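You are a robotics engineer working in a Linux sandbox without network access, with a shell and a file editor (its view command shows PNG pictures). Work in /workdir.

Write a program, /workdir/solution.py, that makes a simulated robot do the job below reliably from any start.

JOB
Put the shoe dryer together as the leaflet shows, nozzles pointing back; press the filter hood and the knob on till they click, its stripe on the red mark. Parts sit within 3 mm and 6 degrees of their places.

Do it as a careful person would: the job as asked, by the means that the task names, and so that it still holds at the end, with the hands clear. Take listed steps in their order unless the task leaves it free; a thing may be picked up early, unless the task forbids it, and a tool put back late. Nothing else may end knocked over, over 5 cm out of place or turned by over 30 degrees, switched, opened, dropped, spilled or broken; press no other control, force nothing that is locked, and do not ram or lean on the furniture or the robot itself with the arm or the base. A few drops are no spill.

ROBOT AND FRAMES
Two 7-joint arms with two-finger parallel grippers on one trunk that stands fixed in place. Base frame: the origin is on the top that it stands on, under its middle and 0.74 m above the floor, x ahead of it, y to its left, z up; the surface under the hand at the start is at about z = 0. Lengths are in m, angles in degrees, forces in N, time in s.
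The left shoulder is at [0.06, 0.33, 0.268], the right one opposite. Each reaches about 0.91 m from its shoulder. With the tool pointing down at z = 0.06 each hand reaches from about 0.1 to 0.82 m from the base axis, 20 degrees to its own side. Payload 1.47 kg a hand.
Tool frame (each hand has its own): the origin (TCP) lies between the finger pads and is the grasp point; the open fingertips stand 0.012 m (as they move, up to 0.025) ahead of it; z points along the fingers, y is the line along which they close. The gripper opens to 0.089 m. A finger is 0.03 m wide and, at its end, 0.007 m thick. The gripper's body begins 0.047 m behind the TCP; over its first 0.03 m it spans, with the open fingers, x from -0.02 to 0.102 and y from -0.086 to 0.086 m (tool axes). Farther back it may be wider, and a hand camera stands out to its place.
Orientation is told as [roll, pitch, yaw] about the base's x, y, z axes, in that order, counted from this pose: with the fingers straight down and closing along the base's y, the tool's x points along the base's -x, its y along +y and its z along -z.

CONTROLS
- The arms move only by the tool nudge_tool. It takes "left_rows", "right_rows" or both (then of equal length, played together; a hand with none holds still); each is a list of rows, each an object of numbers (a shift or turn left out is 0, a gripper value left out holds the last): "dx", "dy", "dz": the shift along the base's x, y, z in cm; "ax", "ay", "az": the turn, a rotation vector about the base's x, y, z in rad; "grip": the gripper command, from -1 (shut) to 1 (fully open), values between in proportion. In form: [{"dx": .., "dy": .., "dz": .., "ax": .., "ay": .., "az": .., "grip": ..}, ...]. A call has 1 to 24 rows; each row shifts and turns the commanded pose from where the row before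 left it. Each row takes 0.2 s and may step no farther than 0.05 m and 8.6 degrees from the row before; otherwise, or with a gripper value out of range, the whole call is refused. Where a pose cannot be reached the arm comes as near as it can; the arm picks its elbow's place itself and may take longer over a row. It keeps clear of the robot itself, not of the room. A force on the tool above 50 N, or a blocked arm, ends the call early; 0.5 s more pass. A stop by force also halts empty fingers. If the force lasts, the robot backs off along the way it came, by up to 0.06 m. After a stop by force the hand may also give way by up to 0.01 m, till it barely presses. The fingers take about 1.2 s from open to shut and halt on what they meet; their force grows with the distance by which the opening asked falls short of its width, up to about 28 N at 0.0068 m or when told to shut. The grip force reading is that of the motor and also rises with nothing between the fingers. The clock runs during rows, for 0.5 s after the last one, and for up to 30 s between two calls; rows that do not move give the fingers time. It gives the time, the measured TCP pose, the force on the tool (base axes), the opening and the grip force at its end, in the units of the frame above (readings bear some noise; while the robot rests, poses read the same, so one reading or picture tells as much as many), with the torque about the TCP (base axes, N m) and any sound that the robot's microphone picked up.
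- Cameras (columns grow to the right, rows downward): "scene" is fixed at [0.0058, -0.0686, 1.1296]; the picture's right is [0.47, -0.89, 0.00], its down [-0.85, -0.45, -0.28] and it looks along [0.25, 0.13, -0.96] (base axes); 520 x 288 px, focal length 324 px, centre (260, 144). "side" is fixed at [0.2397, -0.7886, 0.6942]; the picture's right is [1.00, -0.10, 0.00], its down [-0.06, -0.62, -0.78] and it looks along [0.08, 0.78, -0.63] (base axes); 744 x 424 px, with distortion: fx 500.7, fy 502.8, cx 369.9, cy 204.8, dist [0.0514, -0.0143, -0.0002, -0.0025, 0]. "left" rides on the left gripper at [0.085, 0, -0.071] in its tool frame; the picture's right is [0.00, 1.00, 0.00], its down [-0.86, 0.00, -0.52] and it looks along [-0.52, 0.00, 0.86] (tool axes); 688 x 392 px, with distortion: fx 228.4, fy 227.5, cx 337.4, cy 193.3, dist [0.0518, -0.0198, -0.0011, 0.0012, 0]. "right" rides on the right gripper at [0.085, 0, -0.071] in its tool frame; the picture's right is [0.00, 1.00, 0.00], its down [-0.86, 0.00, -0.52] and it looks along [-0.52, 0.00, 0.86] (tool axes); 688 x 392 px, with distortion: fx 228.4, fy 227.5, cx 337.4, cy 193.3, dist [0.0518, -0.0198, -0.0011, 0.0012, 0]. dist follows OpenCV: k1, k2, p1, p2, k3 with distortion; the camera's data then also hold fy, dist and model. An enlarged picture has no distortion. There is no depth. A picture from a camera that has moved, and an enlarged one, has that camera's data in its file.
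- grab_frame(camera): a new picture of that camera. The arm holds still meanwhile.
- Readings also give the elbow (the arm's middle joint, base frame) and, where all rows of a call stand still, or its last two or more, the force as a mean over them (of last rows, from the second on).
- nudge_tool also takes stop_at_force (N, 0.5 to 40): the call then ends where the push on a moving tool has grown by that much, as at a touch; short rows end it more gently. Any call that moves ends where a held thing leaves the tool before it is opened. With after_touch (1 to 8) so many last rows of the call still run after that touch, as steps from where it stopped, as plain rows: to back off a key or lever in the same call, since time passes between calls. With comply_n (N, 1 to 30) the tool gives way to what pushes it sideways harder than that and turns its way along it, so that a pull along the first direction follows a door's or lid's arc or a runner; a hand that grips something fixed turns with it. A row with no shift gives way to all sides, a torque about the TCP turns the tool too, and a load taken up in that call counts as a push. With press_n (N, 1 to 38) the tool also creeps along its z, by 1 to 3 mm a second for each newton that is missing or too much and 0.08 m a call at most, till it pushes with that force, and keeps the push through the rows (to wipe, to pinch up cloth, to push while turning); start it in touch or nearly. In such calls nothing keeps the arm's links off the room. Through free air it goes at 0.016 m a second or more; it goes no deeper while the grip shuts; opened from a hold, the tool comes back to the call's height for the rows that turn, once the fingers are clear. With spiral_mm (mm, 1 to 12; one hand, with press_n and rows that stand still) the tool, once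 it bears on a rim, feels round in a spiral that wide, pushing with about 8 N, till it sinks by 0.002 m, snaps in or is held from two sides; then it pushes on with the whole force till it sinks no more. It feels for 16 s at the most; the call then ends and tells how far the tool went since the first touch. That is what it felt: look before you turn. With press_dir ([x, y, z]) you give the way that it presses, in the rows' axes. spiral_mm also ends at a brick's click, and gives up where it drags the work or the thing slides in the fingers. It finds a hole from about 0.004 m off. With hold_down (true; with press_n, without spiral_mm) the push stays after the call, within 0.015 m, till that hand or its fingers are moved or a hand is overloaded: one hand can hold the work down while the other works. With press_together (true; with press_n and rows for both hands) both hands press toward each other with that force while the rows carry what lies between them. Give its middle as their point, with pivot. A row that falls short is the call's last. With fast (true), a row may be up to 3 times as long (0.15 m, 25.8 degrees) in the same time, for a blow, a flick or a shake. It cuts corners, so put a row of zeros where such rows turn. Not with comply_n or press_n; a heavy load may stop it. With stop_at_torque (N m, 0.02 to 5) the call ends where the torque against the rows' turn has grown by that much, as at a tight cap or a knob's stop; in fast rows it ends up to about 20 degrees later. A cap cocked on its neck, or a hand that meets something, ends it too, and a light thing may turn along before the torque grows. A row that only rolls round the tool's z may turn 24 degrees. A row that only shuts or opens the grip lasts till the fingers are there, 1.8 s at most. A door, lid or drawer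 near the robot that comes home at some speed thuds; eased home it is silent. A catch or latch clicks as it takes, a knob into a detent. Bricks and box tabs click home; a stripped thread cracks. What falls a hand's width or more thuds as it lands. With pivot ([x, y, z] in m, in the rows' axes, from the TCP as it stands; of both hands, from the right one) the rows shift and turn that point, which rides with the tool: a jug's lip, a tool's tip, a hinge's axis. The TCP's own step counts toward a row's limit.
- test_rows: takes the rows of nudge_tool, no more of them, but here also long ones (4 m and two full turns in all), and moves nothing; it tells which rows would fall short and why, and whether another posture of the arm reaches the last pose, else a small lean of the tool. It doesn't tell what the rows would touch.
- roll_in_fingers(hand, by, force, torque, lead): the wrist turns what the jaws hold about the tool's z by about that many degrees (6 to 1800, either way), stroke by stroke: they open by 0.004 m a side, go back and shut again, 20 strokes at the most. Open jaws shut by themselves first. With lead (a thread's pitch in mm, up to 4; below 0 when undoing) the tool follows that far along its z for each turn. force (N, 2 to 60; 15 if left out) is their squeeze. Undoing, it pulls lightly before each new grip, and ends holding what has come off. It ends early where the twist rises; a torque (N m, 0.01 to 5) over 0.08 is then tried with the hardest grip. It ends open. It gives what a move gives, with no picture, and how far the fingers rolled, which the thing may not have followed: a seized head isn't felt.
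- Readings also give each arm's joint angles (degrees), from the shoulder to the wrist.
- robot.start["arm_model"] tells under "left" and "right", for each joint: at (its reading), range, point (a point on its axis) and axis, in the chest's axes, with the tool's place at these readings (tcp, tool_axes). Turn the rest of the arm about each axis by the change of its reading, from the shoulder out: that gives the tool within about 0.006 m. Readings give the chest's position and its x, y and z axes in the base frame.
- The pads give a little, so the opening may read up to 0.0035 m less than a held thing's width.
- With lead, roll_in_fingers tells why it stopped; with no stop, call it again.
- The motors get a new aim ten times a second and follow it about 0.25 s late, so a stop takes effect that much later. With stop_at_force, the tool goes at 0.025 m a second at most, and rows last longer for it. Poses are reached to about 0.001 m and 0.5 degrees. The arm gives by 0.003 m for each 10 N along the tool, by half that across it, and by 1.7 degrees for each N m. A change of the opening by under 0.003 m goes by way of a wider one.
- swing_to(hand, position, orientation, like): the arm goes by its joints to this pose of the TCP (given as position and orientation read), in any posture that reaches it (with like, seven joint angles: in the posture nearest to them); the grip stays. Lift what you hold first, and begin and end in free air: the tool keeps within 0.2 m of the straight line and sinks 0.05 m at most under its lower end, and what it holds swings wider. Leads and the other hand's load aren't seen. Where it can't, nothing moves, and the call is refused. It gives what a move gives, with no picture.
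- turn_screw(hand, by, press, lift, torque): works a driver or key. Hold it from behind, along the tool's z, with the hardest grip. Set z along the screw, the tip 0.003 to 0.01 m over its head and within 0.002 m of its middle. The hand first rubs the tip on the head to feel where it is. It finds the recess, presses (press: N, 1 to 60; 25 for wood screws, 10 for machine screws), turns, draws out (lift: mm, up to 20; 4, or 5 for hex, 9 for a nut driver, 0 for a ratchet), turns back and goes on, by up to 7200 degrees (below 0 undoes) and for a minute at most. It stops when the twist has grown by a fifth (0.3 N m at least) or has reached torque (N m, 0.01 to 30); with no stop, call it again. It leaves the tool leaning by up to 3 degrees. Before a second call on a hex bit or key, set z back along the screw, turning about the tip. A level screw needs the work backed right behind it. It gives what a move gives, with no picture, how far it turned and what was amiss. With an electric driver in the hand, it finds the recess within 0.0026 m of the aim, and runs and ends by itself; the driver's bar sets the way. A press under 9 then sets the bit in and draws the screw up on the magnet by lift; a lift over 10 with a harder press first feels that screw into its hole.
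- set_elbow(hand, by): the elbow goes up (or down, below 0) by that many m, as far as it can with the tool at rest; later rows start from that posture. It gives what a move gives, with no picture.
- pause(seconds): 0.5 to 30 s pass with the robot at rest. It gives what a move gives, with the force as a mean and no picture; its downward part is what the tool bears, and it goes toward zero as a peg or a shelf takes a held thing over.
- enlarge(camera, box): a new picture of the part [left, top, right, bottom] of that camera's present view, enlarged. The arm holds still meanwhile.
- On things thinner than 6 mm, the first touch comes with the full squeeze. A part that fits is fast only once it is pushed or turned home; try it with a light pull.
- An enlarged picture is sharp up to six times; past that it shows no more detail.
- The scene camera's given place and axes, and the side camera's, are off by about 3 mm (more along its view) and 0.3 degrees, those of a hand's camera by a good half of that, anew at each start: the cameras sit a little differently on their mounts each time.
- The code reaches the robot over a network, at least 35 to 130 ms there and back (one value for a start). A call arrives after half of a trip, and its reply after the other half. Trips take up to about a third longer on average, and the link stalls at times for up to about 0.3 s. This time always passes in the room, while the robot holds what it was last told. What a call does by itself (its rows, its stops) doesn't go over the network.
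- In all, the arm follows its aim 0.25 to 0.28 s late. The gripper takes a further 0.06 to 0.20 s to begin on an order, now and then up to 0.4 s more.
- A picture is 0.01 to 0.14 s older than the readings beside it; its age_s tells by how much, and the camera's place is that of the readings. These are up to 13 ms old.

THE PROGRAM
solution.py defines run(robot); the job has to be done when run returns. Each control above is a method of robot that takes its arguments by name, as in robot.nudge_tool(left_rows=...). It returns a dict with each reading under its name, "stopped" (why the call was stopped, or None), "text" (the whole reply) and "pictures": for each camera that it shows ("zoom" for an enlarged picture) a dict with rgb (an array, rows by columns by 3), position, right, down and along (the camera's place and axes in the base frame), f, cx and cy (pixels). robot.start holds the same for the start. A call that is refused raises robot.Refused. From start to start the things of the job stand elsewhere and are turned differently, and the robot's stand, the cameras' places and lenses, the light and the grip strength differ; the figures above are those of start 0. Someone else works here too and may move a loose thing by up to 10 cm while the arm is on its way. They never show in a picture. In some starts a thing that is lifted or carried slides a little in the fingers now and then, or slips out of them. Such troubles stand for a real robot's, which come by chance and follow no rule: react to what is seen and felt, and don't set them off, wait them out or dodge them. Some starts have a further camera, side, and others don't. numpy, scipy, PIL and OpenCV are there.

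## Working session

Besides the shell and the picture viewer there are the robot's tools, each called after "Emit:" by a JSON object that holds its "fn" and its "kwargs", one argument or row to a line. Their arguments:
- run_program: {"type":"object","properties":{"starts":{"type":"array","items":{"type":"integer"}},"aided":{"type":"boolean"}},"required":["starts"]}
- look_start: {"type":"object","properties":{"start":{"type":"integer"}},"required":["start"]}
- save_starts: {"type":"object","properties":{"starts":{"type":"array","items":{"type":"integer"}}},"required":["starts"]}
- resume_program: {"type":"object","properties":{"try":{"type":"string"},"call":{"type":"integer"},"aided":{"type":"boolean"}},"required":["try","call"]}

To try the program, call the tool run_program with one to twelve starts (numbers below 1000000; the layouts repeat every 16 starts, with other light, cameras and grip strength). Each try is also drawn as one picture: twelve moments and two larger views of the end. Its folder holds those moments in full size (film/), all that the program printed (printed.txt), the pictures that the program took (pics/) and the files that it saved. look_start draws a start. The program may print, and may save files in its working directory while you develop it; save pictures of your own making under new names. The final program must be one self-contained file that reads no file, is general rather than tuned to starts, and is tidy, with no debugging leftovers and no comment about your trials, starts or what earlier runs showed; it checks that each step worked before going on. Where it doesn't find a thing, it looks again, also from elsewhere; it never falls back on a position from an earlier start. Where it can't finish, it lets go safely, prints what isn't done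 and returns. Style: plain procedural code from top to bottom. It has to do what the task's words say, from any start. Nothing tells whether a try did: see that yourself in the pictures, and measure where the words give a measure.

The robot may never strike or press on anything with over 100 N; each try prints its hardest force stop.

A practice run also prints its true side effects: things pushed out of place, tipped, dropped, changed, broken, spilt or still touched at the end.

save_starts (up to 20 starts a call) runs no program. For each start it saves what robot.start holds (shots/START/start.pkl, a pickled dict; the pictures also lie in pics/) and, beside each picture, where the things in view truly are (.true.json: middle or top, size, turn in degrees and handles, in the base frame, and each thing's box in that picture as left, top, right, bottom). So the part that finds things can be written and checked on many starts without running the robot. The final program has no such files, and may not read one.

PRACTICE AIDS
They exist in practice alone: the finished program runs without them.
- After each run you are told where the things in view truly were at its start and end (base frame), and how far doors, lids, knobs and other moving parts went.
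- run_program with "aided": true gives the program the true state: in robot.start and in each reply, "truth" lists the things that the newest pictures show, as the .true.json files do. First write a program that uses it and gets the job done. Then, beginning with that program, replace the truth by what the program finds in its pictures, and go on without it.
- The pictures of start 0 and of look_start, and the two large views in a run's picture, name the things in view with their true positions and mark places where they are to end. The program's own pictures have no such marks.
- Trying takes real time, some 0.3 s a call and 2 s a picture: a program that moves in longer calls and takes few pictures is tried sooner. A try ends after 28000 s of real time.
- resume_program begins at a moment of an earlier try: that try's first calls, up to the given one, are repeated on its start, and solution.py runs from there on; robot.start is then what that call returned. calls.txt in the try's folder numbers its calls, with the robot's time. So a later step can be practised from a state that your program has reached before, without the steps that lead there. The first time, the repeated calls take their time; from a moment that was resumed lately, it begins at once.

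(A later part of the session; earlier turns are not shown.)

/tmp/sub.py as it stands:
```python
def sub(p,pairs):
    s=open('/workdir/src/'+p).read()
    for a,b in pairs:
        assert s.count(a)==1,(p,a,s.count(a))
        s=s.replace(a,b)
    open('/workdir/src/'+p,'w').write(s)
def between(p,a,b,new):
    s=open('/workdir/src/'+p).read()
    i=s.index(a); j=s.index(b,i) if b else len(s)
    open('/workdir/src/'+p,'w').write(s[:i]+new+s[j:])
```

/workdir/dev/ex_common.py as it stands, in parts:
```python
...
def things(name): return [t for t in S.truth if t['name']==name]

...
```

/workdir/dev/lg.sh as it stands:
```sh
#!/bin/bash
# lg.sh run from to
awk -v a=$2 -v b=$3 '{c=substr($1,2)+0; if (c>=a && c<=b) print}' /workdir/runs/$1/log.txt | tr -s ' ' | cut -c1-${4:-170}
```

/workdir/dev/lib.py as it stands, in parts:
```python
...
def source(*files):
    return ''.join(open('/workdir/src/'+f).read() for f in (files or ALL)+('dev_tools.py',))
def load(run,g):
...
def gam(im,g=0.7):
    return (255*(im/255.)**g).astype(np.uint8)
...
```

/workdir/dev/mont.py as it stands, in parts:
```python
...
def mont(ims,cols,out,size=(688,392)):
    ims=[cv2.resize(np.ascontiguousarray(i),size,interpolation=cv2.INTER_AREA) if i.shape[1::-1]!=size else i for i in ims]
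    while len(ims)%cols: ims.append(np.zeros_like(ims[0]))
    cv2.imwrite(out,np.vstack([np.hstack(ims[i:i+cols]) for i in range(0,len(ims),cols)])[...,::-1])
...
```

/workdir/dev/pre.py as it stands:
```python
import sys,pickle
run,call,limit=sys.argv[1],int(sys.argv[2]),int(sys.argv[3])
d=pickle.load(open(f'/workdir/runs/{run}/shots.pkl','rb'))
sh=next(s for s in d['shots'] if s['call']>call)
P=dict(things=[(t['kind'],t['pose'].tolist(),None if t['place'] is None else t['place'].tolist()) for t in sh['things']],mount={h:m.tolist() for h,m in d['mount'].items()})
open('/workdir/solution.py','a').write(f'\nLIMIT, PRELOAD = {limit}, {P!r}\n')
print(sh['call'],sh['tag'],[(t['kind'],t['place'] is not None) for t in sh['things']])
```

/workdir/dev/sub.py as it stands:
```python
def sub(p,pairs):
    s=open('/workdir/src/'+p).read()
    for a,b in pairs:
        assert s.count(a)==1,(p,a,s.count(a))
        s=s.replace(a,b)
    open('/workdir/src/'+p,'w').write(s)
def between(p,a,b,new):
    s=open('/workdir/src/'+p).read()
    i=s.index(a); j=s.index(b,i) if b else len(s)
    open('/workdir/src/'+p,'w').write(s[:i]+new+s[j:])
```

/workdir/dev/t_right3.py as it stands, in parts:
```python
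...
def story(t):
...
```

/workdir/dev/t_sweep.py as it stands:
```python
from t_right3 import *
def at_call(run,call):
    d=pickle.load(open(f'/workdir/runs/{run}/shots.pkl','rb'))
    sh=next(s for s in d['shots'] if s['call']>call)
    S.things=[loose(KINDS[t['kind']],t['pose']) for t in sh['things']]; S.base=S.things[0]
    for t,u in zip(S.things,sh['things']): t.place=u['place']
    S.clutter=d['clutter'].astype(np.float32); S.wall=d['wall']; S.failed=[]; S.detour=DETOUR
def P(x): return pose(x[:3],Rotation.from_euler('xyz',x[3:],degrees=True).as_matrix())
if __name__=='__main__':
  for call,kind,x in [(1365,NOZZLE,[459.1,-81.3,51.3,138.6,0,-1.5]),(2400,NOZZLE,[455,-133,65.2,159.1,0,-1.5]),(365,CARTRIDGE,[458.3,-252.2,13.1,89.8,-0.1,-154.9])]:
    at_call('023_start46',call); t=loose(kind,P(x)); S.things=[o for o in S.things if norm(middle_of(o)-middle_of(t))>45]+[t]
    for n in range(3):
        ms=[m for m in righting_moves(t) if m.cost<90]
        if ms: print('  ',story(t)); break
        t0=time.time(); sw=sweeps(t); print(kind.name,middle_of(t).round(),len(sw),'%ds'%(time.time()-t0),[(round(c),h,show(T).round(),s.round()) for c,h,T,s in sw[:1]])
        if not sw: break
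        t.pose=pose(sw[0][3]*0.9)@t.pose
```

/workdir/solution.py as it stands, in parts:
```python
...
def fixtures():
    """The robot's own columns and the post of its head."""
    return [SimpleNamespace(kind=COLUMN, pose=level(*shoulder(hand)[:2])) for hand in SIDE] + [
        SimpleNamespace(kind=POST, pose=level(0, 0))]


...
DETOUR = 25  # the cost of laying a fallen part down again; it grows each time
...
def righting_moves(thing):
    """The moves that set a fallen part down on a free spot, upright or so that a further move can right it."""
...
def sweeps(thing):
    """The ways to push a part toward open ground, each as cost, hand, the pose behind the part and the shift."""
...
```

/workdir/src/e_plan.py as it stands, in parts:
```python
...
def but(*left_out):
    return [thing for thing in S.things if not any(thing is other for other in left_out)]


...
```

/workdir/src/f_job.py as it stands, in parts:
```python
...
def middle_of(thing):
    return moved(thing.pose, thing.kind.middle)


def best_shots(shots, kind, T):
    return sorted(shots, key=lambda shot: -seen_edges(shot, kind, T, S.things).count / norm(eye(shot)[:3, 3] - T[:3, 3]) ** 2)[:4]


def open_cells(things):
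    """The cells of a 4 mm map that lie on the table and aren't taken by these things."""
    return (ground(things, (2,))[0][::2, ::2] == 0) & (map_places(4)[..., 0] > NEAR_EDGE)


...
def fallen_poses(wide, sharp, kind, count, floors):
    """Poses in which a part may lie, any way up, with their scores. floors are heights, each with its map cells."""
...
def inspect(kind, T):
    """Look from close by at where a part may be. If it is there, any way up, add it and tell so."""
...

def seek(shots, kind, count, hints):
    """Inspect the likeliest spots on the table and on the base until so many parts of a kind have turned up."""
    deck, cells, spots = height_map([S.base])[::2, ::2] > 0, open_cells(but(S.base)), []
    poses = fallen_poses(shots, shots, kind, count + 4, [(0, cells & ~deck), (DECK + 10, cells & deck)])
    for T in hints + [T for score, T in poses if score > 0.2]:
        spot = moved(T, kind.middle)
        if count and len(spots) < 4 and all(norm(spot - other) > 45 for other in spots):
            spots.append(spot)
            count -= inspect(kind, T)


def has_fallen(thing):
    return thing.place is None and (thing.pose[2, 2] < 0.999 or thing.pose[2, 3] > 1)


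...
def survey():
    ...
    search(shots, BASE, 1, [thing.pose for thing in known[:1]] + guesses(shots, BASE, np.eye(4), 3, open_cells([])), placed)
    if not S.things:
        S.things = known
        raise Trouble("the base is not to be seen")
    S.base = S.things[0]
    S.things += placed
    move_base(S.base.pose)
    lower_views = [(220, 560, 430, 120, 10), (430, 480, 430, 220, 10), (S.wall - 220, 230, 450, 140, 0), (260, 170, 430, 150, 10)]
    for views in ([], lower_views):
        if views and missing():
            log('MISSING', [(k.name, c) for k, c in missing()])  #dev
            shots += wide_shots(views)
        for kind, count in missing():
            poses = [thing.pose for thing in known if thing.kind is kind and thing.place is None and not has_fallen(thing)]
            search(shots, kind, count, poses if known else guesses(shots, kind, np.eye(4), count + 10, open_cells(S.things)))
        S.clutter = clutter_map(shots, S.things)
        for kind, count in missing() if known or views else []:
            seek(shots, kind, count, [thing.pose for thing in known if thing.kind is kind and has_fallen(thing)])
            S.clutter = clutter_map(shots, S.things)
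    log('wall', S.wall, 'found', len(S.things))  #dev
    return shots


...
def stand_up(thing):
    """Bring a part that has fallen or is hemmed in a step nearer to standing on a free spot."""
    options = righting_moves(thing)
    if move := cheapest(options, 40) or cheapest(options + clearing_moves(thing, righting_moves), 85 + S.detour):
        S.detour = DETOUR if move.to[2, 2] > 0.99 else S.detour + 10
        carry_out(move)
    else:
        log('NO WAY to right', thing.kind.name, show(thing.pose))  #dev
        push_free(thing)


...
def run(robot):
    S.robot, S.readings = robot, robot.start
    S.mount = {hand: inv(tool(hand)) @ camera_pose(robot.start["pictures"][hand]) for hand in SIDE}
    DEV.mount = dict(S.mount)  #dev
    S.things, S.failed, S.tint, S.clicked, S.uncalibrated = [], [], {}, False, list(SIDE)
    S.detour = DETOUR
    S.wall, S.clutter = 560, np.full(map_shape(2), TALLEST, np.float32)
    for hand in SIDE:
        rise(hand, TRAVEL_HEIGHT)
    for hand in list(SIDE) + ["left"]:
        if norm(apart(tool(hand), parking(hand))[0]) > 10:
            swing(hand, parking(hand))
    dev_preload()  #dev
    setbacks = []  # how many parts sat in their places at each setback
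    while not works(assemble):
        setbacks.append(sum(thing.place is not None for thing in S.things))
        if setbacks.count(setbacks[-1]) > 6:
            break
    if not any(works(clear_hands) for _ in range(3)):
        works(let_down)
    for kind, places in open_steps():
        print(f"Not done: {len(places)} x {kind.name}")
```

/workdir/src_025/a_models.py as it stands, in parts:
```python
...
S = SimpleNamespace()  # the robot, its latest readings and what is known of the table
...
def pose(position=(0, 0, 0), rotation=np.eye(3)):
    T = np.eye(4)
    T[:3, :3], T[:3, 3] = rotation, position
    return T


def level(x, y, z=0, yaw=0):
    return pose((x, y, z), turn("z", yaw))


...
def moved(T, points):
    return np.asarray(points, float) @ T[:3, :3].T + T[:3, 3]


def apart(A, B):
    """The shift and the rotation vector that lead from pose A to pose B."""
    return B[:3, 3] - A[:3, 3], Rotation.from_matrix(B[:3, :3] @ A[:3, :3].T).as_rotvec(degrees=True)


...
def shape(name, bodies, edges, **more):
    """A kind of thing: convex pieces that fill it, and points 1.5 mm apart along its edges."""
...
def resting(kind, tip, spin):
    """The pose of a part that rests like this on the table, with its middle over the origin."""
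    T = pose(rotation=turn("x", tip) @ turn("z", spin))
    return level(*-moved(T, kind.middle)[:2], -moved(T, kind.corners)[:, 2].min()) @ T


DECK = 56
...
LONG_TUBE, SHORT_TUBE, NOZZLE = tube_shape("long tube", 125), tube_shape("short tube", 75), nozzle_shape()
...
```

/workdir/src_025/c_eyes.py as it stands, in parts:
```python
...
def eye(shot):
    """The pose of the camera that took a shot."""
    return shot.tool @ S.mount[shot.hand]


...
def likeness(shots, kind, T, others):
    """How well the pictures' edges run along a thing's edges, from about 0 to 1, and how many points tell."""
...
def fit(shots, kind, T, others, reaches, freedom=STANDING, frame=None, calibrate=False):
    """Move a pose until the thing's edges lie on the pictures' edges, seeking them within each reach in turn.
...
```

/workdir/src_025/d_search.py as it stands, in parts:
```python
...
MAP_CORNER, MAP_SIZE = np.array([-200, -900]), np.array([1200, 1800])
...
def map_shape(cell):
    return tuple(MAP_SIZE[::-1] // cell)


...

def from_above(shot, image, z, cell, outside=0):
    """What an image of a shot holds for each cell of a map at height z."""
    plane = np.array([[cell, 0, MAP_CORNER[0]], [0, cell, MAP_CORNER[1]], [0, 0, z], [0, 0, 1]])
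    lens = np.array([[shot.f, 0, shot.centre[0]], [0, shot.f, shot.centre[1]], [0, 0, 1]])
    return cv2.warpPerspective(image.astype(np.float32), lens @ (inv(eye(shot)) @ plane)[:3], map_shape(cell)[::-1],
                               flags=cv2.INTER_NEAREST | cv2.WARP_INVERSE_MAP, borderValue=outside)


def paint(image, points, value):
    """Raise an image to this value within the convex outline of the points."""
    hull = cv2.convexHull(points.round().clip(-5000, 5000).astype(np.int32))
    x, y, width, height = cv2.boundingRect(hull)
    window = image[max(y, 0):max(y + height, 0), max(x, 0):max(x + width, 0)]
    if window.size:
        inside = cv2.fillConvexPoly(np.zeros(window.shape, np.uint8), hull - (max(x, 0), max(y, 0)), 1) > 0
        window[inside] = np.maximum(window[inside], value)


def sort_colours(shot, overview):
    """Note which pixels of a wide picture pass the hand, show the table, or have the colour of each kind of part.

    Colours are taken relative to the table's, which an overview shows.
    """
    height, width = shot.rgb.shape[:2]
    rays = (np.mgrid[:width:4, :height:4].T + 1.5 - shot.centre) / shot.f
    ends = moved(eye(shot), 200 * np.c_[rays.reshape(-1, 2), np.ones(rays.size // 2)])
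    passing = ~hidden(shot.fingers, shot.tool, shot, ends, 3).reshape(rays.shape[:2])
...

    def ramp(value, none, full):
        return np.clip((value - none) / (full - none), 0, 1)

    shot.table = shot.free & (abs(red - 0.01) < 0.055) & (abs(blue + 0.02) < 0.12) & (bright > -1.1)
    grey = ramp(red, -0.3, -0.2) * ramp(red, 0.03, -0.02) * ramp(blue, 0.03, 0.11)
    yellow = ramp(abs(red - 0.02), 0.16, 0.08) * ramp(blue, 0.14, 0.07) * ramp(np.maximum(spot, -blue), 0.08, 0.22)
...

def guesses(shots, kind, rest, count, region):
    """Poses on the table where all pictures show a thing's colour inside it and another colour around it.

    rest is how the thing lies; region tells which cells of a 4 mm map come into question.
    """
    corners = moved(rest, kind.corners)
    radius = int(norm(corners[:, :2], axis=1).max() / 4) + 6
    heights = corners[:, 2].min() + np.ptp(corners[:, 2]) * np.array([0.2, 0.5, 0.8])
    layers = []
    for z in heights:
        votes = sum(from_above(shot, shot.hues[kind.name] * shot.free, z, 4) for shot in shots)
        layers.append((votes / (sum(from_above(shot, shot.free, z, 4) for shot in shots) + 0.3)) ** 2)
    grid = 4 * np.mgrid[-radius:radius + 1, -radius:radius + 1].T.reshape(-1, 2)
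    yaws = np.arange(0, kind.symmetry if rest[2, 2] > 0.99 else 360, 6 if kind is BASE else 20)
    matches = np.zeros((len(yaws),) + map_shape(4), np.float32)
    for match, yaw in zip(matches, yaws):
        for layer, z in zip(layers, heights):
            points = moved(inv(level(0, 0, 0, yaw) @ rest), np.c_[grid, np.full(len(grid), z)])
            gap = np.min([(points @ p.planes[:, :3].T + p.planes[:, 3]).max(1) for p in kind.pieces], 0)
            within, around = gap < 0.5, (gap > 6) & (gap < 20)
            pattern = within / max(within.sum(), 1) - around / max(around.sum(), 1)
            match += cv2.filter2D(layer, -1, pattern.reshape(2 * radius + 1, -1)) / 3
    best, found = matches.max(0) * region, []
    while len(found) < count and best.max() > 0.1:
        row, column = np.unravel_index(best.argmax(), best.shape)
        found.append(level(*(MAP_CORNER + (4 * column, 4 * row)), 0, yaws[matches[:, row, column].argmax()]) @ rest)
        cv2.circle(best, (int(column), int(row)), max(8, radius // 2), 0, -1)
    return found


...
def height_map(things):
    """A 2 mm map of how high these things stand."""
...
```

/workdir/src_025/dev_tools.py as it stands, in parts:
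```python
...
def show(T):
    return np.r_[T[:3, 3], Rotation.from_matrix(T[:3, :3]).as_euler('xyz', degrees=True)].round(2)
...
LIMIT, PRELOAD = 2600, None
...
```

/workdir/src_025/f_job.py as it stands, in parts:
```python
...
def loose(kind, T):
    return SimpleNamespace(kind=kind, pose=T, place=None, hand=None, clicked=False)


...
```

View /workdir/runs/026_start47/film.png

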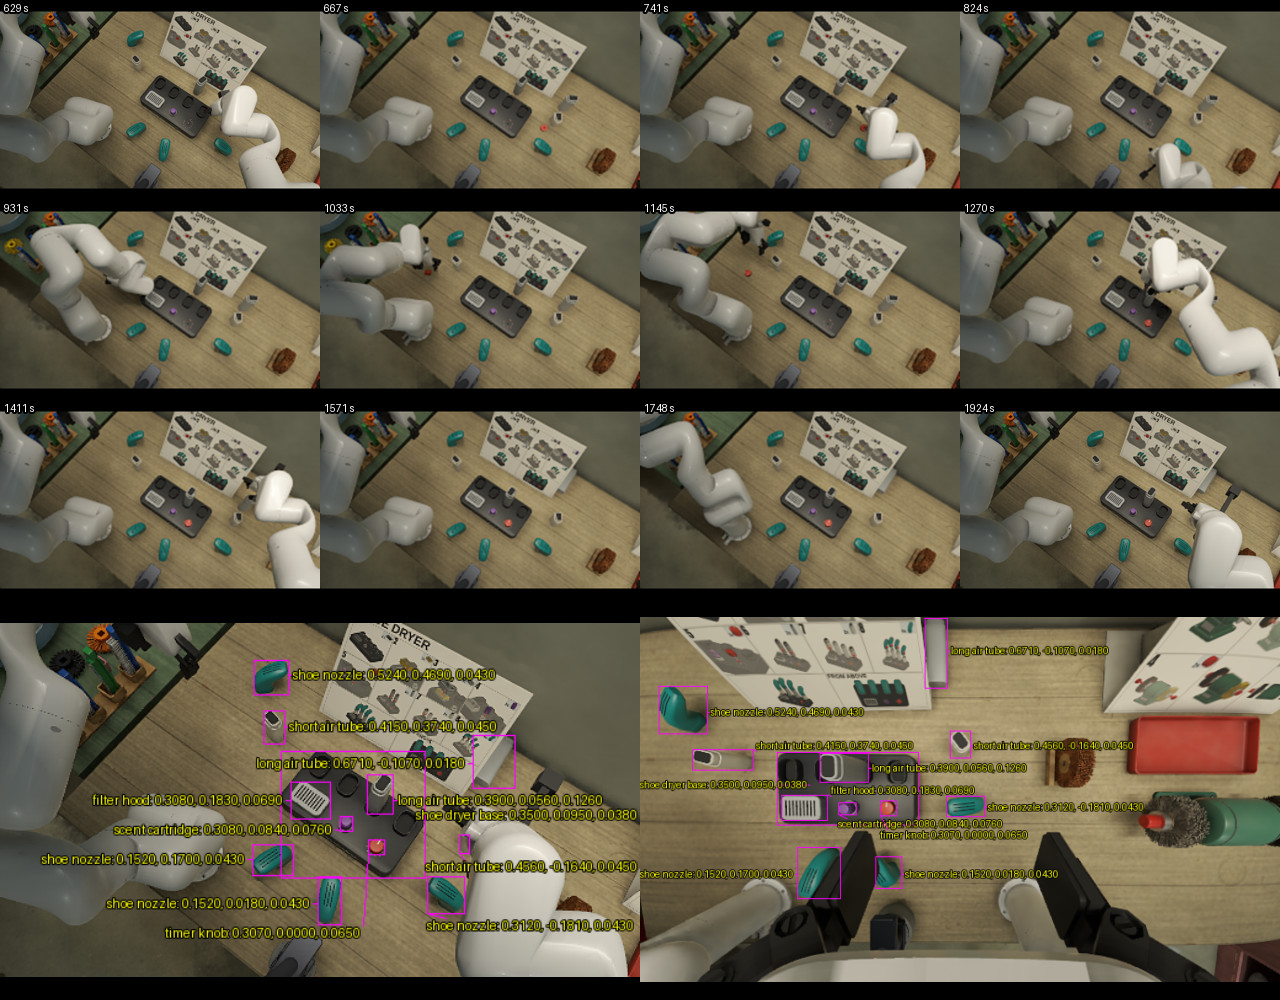

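```bash
cd /workdir; dev/lg.sh 026_start47 335 353 200; echo; dev/lg.sh 026_start47 421 507 200; sed -n '/^ *34[4-9]\b/p;/^ *43[2-7]\b/p' runs/026_start47/calls.txt | cut -c1-200; tail -3 runs/026_start47/calls.txt | cut -c1-200
```

```text
[335 1270s] ==== long tube right cost 0.66 lean 0 width 34 final True [ 542.4 -166.5] 
[336 1275s] travel right h 233 stops 1 hit 0 [ 25. 7. -6. 107. 1. 65. -99.]
[340 1281s] look 2.69 [ 0.6 -0.1] 0.66 435 roomy True E(1 -1 -1|0)
[345 1289s] closed 34.1 27.8 [ 1.1 -0.1 0. 0. 0. 1.5] 0.62 E(1 0 -1|2 tilt1)
[346 1290s] travel right h 368 stops 1 hit -0 [53. 21. 2. 66. -1. 93. 57.]
[347 1294s] nudge_tool heard: thud
[348 1294s] swing_to stopped (right hand): the held thing left the tool; the commanded pose is now the measured one
[349 1296s] travel right h 420 stops 1 hit 0 [ 53. 28. 2. 46. -1. 105. 57.]
[353 1311s] TROUBLE the long tube slipped from the fingers

[421 1431s] inspect long tube [ 541.8 -165.1 68. ] 3 0.71 [(0.71, 0), (0.71, 0), (0.5, 179), (0.5, 179), (0.12, 97)]
[421 1431s] found [ 541.8 -164.9 0. 0. 0. 29. ] E(0 0 -1|0)
[421 1431s] wall 744 found 13
[423 1431s] ==== long tube right cost 0.65 lean 0 width 34 final True [ 541.8 -164.9] 
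[424 1439s] travel right h 208 stops 1 hit 0 [ 11. 9. 8. 110. -1. 62. 81.]
[428 1447s] look -0.09 [-0.6 0.2] 0.69 435 roomy True E(-1 0 -1|0)
[433 1455s] closed 34.2 28.0 [-0.3 0.4 0. 0. 0. 0.5] 0.62 E(0 1 -1|0)
[434 1456s] travel right h 371 stops 1 hit 0 [49. 21. 8. 66. -3. 93. 57.]
[435 1459s] nudge_tool heard: thud
[436 1460s] swing_to stopped (right hand): the held thing left the tool; the commanded pose is now the measured one
[437 1462s] travel right h 420 stops 1 hit 0 [ 50. 27. 8. 48. -4. 105. 57.]
[441 1475s] TROUBLE the long tube slipped from the fingers
[442 1476s] travel right h 298 stops 1 hit 0 [-20. -40. -5. 119. -3. 101. -24.]
[445 1482s] travel left h 419 stops 1 hit 0 [-17. -60. -10. 132. 3. 82. -24.]
[448 1484s] travel left h 446 stops 1 hit 0 [ -36. -22. -11. 101. 11. 114. -132.]
[451 1489s] travel left h 446 stops 1 hit 0 [ 25. -47. 13. 126. -7. 77. 36.]
[454 1494s] travel left h 401 stops 1 hit 900 [ 67. -17. 17. 105. -10. 112. 141.]
[457 1498s] travel left h 401 stops 1 hit 100 [-20. -40. -5. 119. -3. 101. -24.]
[460 1507s] travel right h 419 stops 1 hit 0 [-17. -60. -10. 133. 2. 81. -24.]
[463 1509s] travel right h 440 stops 1 hit 0 [ -35. -22. -11. 102. 11. 113. -132.]
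[466 1514s] travel right h 440 stops 1 hit 0 [ 25. -48. 13. 128. -6. 76. 36.]
[469 1519s] travel right h 396 stops 1 hit 900 [ 67. -17. 18. 106. -10. 111. 141.]
[472 1523s] travel right h 396 stops 1 hit 100 [-20. -40. -5. 119. -3. 101. -24.]
[475 1530s] travel left h 417 stops 1 hit 0 [ 1. -13. -7. 102. -0. 81. -6.]
[478 1534s] travel left h 417 stops 1 hit 0 [-28. 2. 61. 87. -7. 84. 33.]
[481 1538s] travel left h 417 stops 1 hit 0 [-20. -40. -5. 119. -3. 101. -24.]
[484 1544s] travel right h 412 stops 1 hit 0 [ 1. -13. -7. 103. -0. 80. -6.]
[487 1546s] travel right h 412 stops 1 hit 0 [-48. 1. 80. 89. -7. 83. 33.]
[490 1550s] travel right h 411 stops 1 hit 0 [-20. -40. -5. 119. -3. 101. -24.]
[492 1554s] search base [0.47, 'E(-1 0 2|0)', 0.17, 0.11]
[492 1554s] search nozzle [0.82, 'E(0 1 -1|0)', 0.78, 'E(0 0 -1|-1)', 0.75, 'E(0 0 -1|0)', 0.72, 'E(0 -1 -1|0)']
[492 1554s] search long tube []
[492 1554s] search short tube [0.68, 'E(-1 0 -1|2)', 0.68, 'E(0 0 -1|-2)']
[492 1554s] view left 8.91
[493 1571s] travel left h 310 stops 1 hit -0 [-48. 18. -8. 81. 7. 78. -57.]
[497 1574s] view left 9.93
[498 1576s] travel left h 310 stops 1 hit -0 [ -21. -41. -26. 134. -21. 74. -159.]
[502 1580s] view left 8.94
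[503 1582s] travel left h 310 stops 1 hit -0 [-65. 17. 1. 83. -4. 78. 57.]
[507 1588s] inspect long tube [334.9 790.4 82.1] 3 0.34 [(0.34, 179), (0.34, 179), (0.29, 179), (0.29, 179), (0.28, 2)]
[507 1588s] view right 11.89
[507 1588s] travel left h 310 stops 1 hit -0 [-20. -40. -5. 119. -3. 101. -24.]
344 647.1 s swing_to
345 648.4 s pause
346 648.5 s enlarge
347 652.7 s swing_to
348 653.9 s pause
349 654.0 s enlarge
432 827.6 s nudge_tool
433 829.9 s nudge_tool
434 832.2 s nudge_tool
435 835.9 s swing_to
436 837.1 s pause
437 840.2 s nudge_tool
1035 1922.8 s swing_to
1036 1924.1 s pause
1037 1924.2 s enlarge
```

```bash
cd /workdir/dev; cat lib.py | head -60; cat t_fall.py | head -50; cat v.py
```

```text
import sys,pickle,re,time,glob
sys.path.insert(0,'/workdir/dev')
from mont import mont
import numpy as np, cv2
from types import SimpleNamespace
ALL=('a_models.py','b_arm.py','c_eyes.py','d_search.py','e_plan.py','f_job.py')
def source(*files):
    return ''.join(open('/workdir/src/'+f).read() for f in (files or ALL)+('dev_tools.py',))
def load(run,g):
    d=pickle.load(open(glob.glob(f'/workdir/runs/{run}')[0]+'/shots.pkl','rb'))
    d['shots']=[SimpleNamespace(**s) for s in d['shots']]
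    K={k.name:k for k in (g[n] for n in 'BASE FILTER HOOD CARTRIDGE KNOB LONG_TUBE SHORT_TUBE NOZZLE'.split())}
    for s in d['shots']:
        if hasattr(s,'jpg'): s.rgb=np.ascontiguousarray(cv2.imdecode(s.jpg,1)[...,::-1])
        s.smooth={}; s.fingers=g['finger_pieces'](s.opening)
        s.things=[SimpleNamespace(**{**t,'kind':K[t['kind']]}) for t in getattr(s,'things',[])]
    S=g['S']; S.mount=d.get('mount')
    if d.get('error') and S.mount: S.mount={h:S.mount[h]@d['error'][h] for h in S.mount}
    S.wall=d.get('wall'); S.failed=[]; S.refuted=[]; S.tint={}
    if d.get('clutter') is not None: S.clutter=d['clutter'].astype(np.float32)
    return d
def gam(im,g=0.7):
    return (255*(im/255.)**g).astype(np.uint8)
def true_things(truth,g):
    K={'shoe dryer base':'BASE','short air tube':'SHORT_TUBE','long air tube':'LONG_TUBE','shoe nozzle':'NOZZLE','air filter':'FILTER','scent cartridge':'CARTRIDGE','filter hood':'HOOD','timer knob':'KNOB'}
    out=[]
    for t in truth:
        if t['name'] in K:
            k=g[K[t['name']]]; c=np.array(t['centre'])*1000
            out.append((k,g['level'](c[0],c[1],round(t['foot_top_z'][0]*1000),t['yaw'])@g['level'](0,-21 if k is g['NOZZLE'] else 0)))
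    return out
def err(kind,T,TT,g):
    best=None
    for k,U in TT:
        if k is kind:
            d,w=g['apart'](U,T); a=(w[2]+kind.symmetry/2)%kind.symmetry-kind.symmetry/2
            e=(round(float(np.hypot(*d[:2])),1),round(float(a),1))
            if best is None or e[0]<best[0]: best=e
    return best
def overlay(s,items,g,gamma=0.7,step=1):
    im=gam(s.rgb,gamma).copy()
    for kind,T,others,col in items:
        e=g['seen_edges'](s,kind,T,others)
        for p in e.pixels[::step]: cv2.circle(im,(int(round(p[0]*16)),int(round(p[1]*16))),12,col,-1,cv2.LINE_AA,4)
    cv2.putText(im,f'{s.call} {s.tag}',(5,15),0,0.5,(255,255,0),1)
    return im
def true_pose(s,thing,g):
    """truth for an upright thing"""
    ts=[t for t in (s.truth or []) if t['name']==g['NAMES'][thing.kind.name]]
    if not ts: return None,None
    m=g['moved'](thing.pose,thing.kind.middle)
    t=min(ts,key=lambda t:np.linalg.norm(1000*np.array(t['centre'])-m)); c=1000*np.array(t['centre'])
    sym=thing.kind.symmetry; y0=g['show'](thing.pose)[5]; yaw=y0+(t['yaw']-y0+sym/2)%sym-sym/2
    T=g['level'](c[0],c[1],c[2]-t['size'][2]*500,yaw)@g['level'](0,-21 if thing.kind.name=='nozzle' else 0)
    return T,t
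from lib import *
exec(source())
K={v:k for k,v in NAMES.items()}; KIND={k.name:k for k,_ in PARTS}
def errs(kind,T,truth):
    m=moved(T,kind.middle); ts=[t for t in truth if t['name']==NAMES[kind.name]]
    t=min(ts,key=lambda t:norm(1000*np.array(t['centre'])-m))
    return '%d/%d:%d'%(norm(1000*np.array(t['centre'])-m),np.degrees(np.arccos(np.clip(T[2,2],-1,1))),t['tilt'])
for run in sys.argv[2:]:
    d=load(run,globals())
    wide=[sort_colours(s,True) for s in d['shots'] if s.tag=='after']
    S.things=wide[0].things; S.base=S.things[0]
    truth=[t for s in wide for t in s.truth]
    cells=MAP_CORNER+4*np.indices(map_shape(4))[::-1].transpose(1,2,0)
    table=(cells[...,0]>NEAR_EDGE)&(cells[...,0]<S.wall)
    ims=[]
    if 'c' in sys.argv[1]:
      for tag in sorted({s.tag for s in d['shots'] if s.tag.startswith('close')}):
        ss=[s for s in d['shots'] if s.tag==tag]; kind=KIND[K[tag.split(' ',2)[2]]]
        w=[sort_colours(s,False) for s in ss[::2]]; z=ss[1::2]
        if not z: continue
        # spot from the rays through the picture centres
        A=np.zeros((3,3)); b=np.zeros(3)
        for s in z:
            r=unit(eye(s)[:3,:3]@np.r_[(np.array([344,196])-s.centre)/s.f,1]); P=np.eye(3)-np.outer(r,r); A+=P; b+=P@eye(s)[:3,3]
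        spot=np.linalg.solve(A,b); t0=time.time()
        f=fallen_poses(w,z,kind,1,table&(norm(cells-spot[:2],axis=2)<50))
        print(run,tag,len(z),'%.0fs'%(time.time()-t0),[(round(float(s),2),errs(kind,T,truth)) for s,T in f[:6]])
        if f:
            T=fit(z,kind,f[0][1],S.things,(3,2,1.5),LYING)
            ims+=[overlay(s,[(kind,T,S.things,(255,0,255))],globals())[:,120:568] for s in z[:2]]
      mont(ims,6,f'/workdir/pics/m{run[-2:]}.png',(336,294))
    if 'w' in sys.argv[1]:
      for kind,_ in PARTS:
        t0=time.time(); f=fallen_poses(wide,wide,kind,4,table); out=[]
        for s,T in f:
            if all(norm(moved(T,kind.middle)-moved(U,kind.middle))>45 for _,U in out): out.append((s,T))
        print(run,kind.name,'%.0fs'%(time.time()-t0),len(f),[(round(float(s),2),errs(kind,T,truth)) for s,T in out[:6]])
from lib import *
exec(source())
d=load(sys.argv[1],globals()); calls=[int(c) for c in sys.argv[2].split(',')]
ims=[]
for c in calls:
    s=min(d['shots'],key=lambda s:abs(s.call-c)); S.things=s.things
    items=[(t.kind,t.pose,but(t),(255,0,255) if t.hand else (0,255,0)) for t in s.things] if len(sys.argv)<4 else []
    ims.append(overlay(s,items,globals()))
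mont(ims,2 if len(ims)<7 else 3,'/workdir/pics/m.png')
```

```bash
cd /workdir/dev; cat > t_seek.py <<'E'
from lib import *
exec(source())
def log(*a): pass
d=load('026_start47',globals())
sv=[s for s in d['shots'] if s.tag=='survey']; print([s.call for s in sv])
shots=[sort_colours(s,True) for s in sv if 440<s.call<495]
old=[sort_colours(s,True) for s in sv if s.call<60]
S.things=next(s for s in d['shots'] if s.call>495).things; S.base=S.things[0]
deck, cells = height_map([S.base])[::2, ::2] > 0, open_cells(but(S.base))
t0=time.time()
poses = fallen_poses(shots, shots, LONG_TUBE, 5, [(0, cells & ~deck), (DECK + 10, cells & deck)])
print(time.time()-t0,[(round(float(s),2),*moved(T,LONG_TUBE.middle).round().astype(int).tolist()) for s,T in poses[:25]])
for spin in (0,90):
  for yaw in (92,272):
    T=level(671,-107,0,yaw)@resting(LONG_TUBE,90,spin); sh=best_shots(shots,LONG_TUBE,T); T=fit(sh,LONG_TUBE,T,S.things,(6,3),(30,30,3,2,2,30),pose(moved(T,LONG_TUBE.middle)))
    print(spin,yaw,likeness(sh,LONG_TUBE,T,S.things),moved(T,LONG_TUBE.middle))
ims=[gam(s.rgb) for s in shots[-2:]]+[np.dstack([np.uint8(255*s.hues['long tube'])]*3) for s in shots[-2:]]
mont(ims,2,'/workdir/pics/m.png')
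E
python t_seek.py
```

```text
[7, 10, 13, 16, 22, 25, 28, 31, 37, 40, 46, 49, 360, 363, 366, 369, 375, 378, 381, 384, 390, 393, 399, 402, 448, 451, 454, 457, 463, 466, 469, 472, 478, 481, 487, 490, 680, 683, 686, 689, 695, 698]
10.131407976150513 [(0.48, 335, 791, 82), (0.48, 335, 791, 82), (0.45, 557, -587, 16), (0.43, 557, -582, 17), (0.4, 550, -850, 21), (0.39, 561, 267, 13), (0.37, 354, -31, 67), (0.36, 561, 267, 11), (0.36, 337, 785, 75), (0.36, 337, 785, 75), (0.34, 562, -582, 10), (0.32, 567, 126, 14), (0.32, 347, 203, 83), (0.3, 351, -34, 84), (0.3, 353, -33, 76), (0.3, 567, 127, 17), (0.29, 402, 9, 82), (0.29, 562, -579, 12), (0.29, 548, -872, 32), (0.29, 353, 206, 82), (0.28, 399, 166, 83), (0.28, 563, 120, 19), (0.27, 652, -538, 14), (0.27, 353, 201, 90), (0.27, 356, 49, 81)]
0 92 (np.float64(0.46999896070310776), 1253) [ 672.1 -106.8   23.5]
0 272 (np.float64(0.3500257227828799), 1498) [ 671.1 -106.6   22.9]
90 92 (np.float64(0.5236807136640604), 1329) [ 671.6 -106.3   15.3]
90 272 (np.float64(0.41501950417055344), 1587) [ 670.6 -106.2   15.5]
```

View /workdir/pics/m.png

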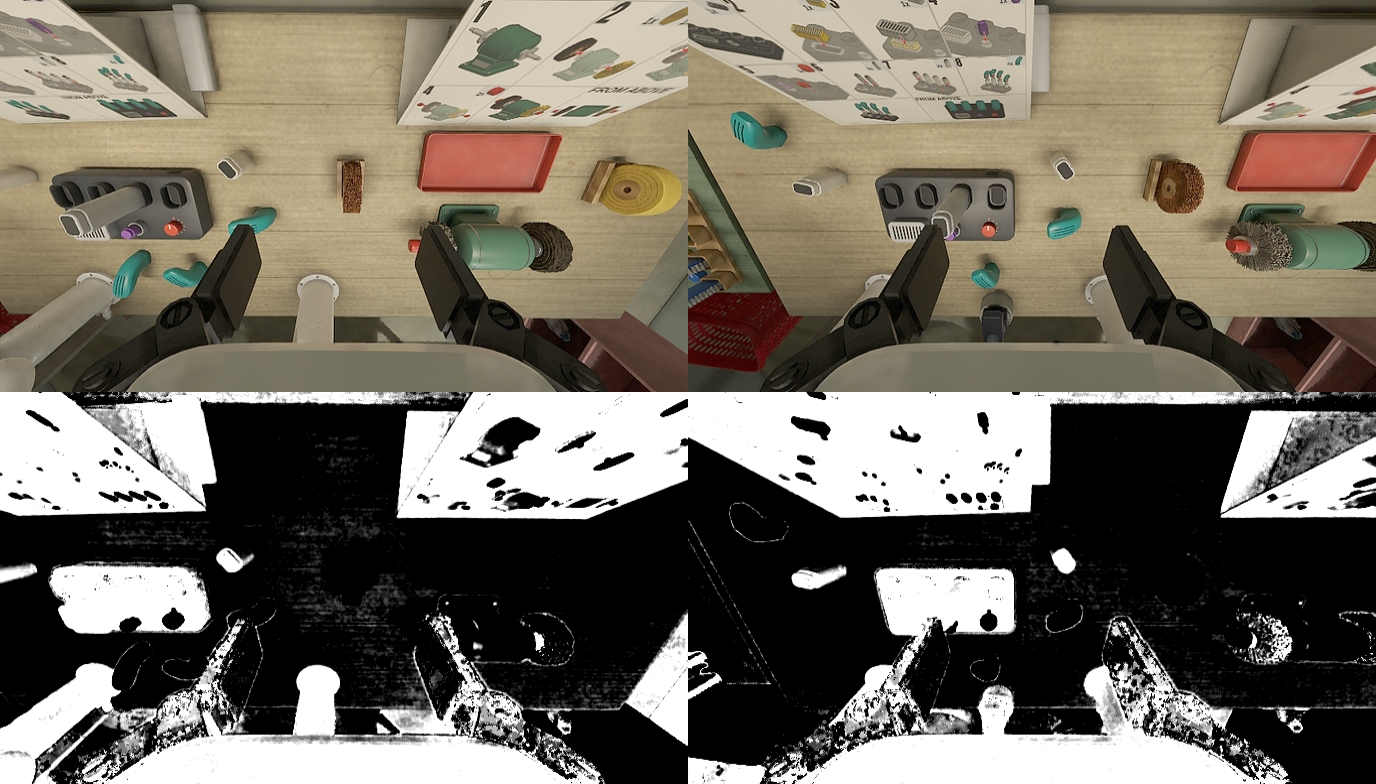

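```bash
cd /workdir/dev; cat > /tmp/e.py <<'E'
from sub import *
between('d_search.py','def from_above(','def paint(','''def map_to_picture(shot, z, cell):
    """The matrix that takes the cells of a map at height z to a shot's pixels."""
    plane = np.array([[cell, 0, MAP_CORNER[0]], [0, cell, MAP_CORNER[1]], [0, 0, z], [0, 0, 1]])
    lens = np.array([[shot.f, 0, shot.centre[0]], [0, shot.f, shot.centre[1]], [0, 0, 1]])
    return lens @ (inv(eye(shot)) @ plane)[:3]


def from_above(shot, image, z, cell, outside=0):
    """What an image of a shot holds for each cell of a map at height z."""
    return cv2.warpPerspective(image.astype(np.float32), map_to_picture(shot, z, cell), map_shape(cell)[::-1],
                               flags=cv2.INTER_NEAREST | cv2.WARP_INVERSE_MAP, borderValue=outside)


''')
sub('d_search.py',[('''
    def ramp(value, none, full):
        return np.clip((value - none) / (full - none), 0, 1)

''',''),
('def sort_colours(','''def ramp(value, none, full):
    return np.clip((value - none) / (full - none), 0, 1)


def sort_colours('''),
('def guesses(','''def changes(shots, earlier):
    """The shots that repeat an earlier one, with colours left only where the picture has changed since."""
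    found = []
    for shot, old in product(shots, earlier):
        if shot.hand == old.hand and norm(np.concatenate(apart(shot.tool, old.tool))) < 4:
            aligned = cv2.warpPerspective(old.rgb, map_to_picture(shot, 0, 4) @ inv(map_to_picture(old, 0, 4)),
                                          shot.rgb.shape[1::-1], borderMode=cv2.BORDER_REPLICATE)
            now, then = (np.log(cv2.GaussianBlur(rgb, (0, 0), 0.8) + np.float32(8)) for rgb in (shot.rgb, aligned))
            change = norm(now - then - np.median(now - then, (0, 1)), axis=2)
            changed = ramp(cv2.morphologyEx(change, cv2.MORPH_OPEN, np.ones((3, 3))), 0.06, 0.14)
            found.append(SimpleNamespace(**{**vars(shot), "hues": {name: hue * changed for name, hue in shot.hues.items()}}))
    return found


def guesses(''')])
E
PYTHONPATH=. python /tmp/e.py; cat >> t_seek.py <<'E'
ch=changes(shots,old); print(len(ch))
poses = fallen_poses(ch, shots, LONG_TUBE, 3, [(0, cells & ~deck), (DECK + 10, cells & deck)])
print(time.time()-t0,[(round(float(s),2),*moved(T,LONG_TUBE.middle).round().astype(int).tolist()) for s,T in poses[:25]])
ims=[np.dstack([np.uint8(255*s.hues[k]) for k in ('long tube','nozzle','filter')]) for s in ch[::2]]
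mont(ims,2,'/workdir/pics/m.png',(516,294))
E
python t_seek.py | tail -2
```

```text
12
16.967464208602905 [(0.53, 671, -106, 16), (0.49, 672, -108, 25), (0.42, 670, -106, 16), (0.35, 623, -112, 75), (0.35, 623, -112, 75), (0.34, 672, -109, 22), (0.3, 394, 25, 76), (0.27, 622, -111, 63), (0.27, 622, -111, 63), (0.25, 621, -113, 28), (0.23, 618, -113, 28), (0.22, 396, 20, 75), (0.22, 617, -108, 16), (0.21, 719, -107, 25), (0.21, 388, 26, 79), (0.21, 391, 75, 73), (0.21, 619, -108, 16), (0.2, 391, 77, 72), (0.19, 391, 128, 72), (0.17, 404, 53, 146), (0.17, 404, 53, 146), (0.16, 386, 31, 143), (0.16, 386, 31, 143), (0.15, 390, 74, 76), (0.15, 391, 122, 72)]
```

View /workdir/pics/m.png

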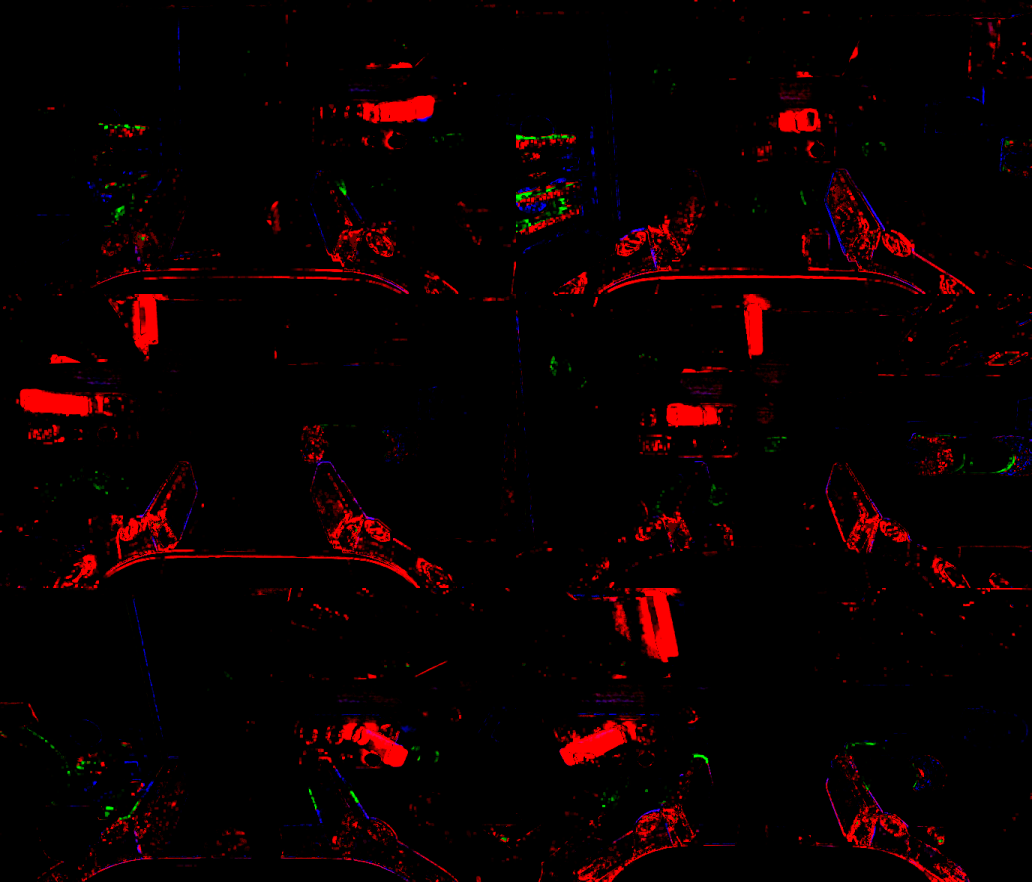

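```bash
cd /workdir/dev; cat > /tmp/e.py <<'E'
from sub import *
between('f_job.py','def seek(','def has_fallen(','''def seek(shots, kind, count, hints, done):
    """Inspect the likeliest spots on the table and on the base, but for those done, until so many parts have turned up."""
    deck, cells = height_map([S.base])[::2, ::2] > 0, open_cells(but(S.base))
    floors, limit = [(0, cells & ~deck), (DECK + 10, cells & deck)], len(done) + 4
    poses = fallen_poses(shots, shots, kind, count + 4, floors)
    if changed := changes(shots, S.first_shots):
        poses += [(1.5 * score, T) for score, T in fallen_poses(changed, shots, kind, count + 1, floors)]
    for T in hints + [T for score, T in sorted(poses, key=lambda item: -item[0]) if score > 0.2]:
        spot = moved(T, kind.middle)
        if count and len(done) < limit and all(norm(spot - other) > 45 for other in done):
            done.append(spot)
            count -= inspect(kind, T)


''')
sub('f_job.py',[("""            seek(shots, kind, count, [thing.pose for thing in known if thing.kind is kind and has_fallen(thing)])
""","""            hints = [thing.pose for thing in known if thing.kind is kind and has_fallen(thing)]
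            seek(shots, kind, count, hints, inspected.setdefault(kind.name, []))
"""),
("""    for views in ([], lower_views):
""","""    inspected = {}
    for views in ([], lower_views):
"""),
("""    log('wall', S.wall, 'found', len(S.things))  #dev
""","""    log('wall', S.wall, 'found', len(S.things))  #dev
    S.first_shots = S.first_shots or shots
"""),
("    S.detour = DETOUR\n","    S.detour, S.first_shots = DETOUR, []\n")])
sub('dev_tools.py',[("S.uncalibrated = []\n","""S.uncalibrated = []
    S.first_shots = [SimpleNamespace(hand=h, tool=np.array(T), f=f, centre=np.array(c), rgb=np.ascontiguousarray(cv2.imdecode(np.frombuffer(__import__('base64').b64decode(j), np.uint8), 1)[..., ::-1])) for h, T, f, c, j in PRELOAD.get('first', [])]
""")])
E
PYTHONPATH=. python /tmp/e.py
python - <<'E'
s=open('pre.py').read()
s=s.replace("open('/workdir/solution.py'","""import base64,cv2
P['first']=[(s['hand'],s['tool'].tolist(),float(s['f']),s['centre'].tolist(),base64.b64encode(cv2.imencode('.jpg',cv2.imdecode(s['jpg'],1),[cv2.IMWRITE_JPEG_QUALITY,88])[1]).decode()) for s in d['shots'][:12] if s['tag']=='survey']
open('/workdir/solution.py'""")
open('pre.py','w').write(s)
E
cd ..; ./b.sh; cd dev; cat > t_loop.py <<'E'
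from t_sweep import *
at_call('026_start47',500)
t=loose(LONG_TUBE,level(671.6,-106.3,0,92)@resting(LONG_TUBE,90,90)); S.things.append(t)
for n in range(3):
    ms=[m for m in righting_moves(t) if m.cost<110]
    if ms: print('  ',story(t)); break
    t0=time.time(); sw=sweeps(t); print(middle_of(t).round(),len(sw),'%ds'%(time.time()-t0),[(round(c),h,show(T).round(),s.round()) for c,h,T,s in sw[:3]])
    if not sw: break
    t.pose=pose(sw[0][3]*0.9)@t.pose
im=np.dstack([S.clutter.clip(0,255),height_map(S.things+fixtures()).clip(0,127)*2,0*S.clutter]).astype(np.uint8)
cv2.imwrite('/tmp/m.png',cv2.resize(np.rot90(im)[:, ::-1][80:400,330:650].copy(),None,fx=2,fy=2,interpolation=0))
E
python t_loop.py
```

```text
ok 0.27
[ 672. -106.   17.] 11 0s [(134, 'right', array([703., -41.,  34., 180.,  15., 180.]), array([-105., -182.,    0.])), (135, 'right', array([689., -33.,  34., 180.,  15., 180.]), array([-105., -182.,    0.])), (136, 'right', array([ 690.,  -36.,   34.,  180.,   15., -150.]), array([-105., -182.,    0.]))]
   r54 (180,-90,0,0,17) lean 0>0 tilt>90 5s | r12 (0,60,4,4,23) lean 30>60 tilt>0 3s
```

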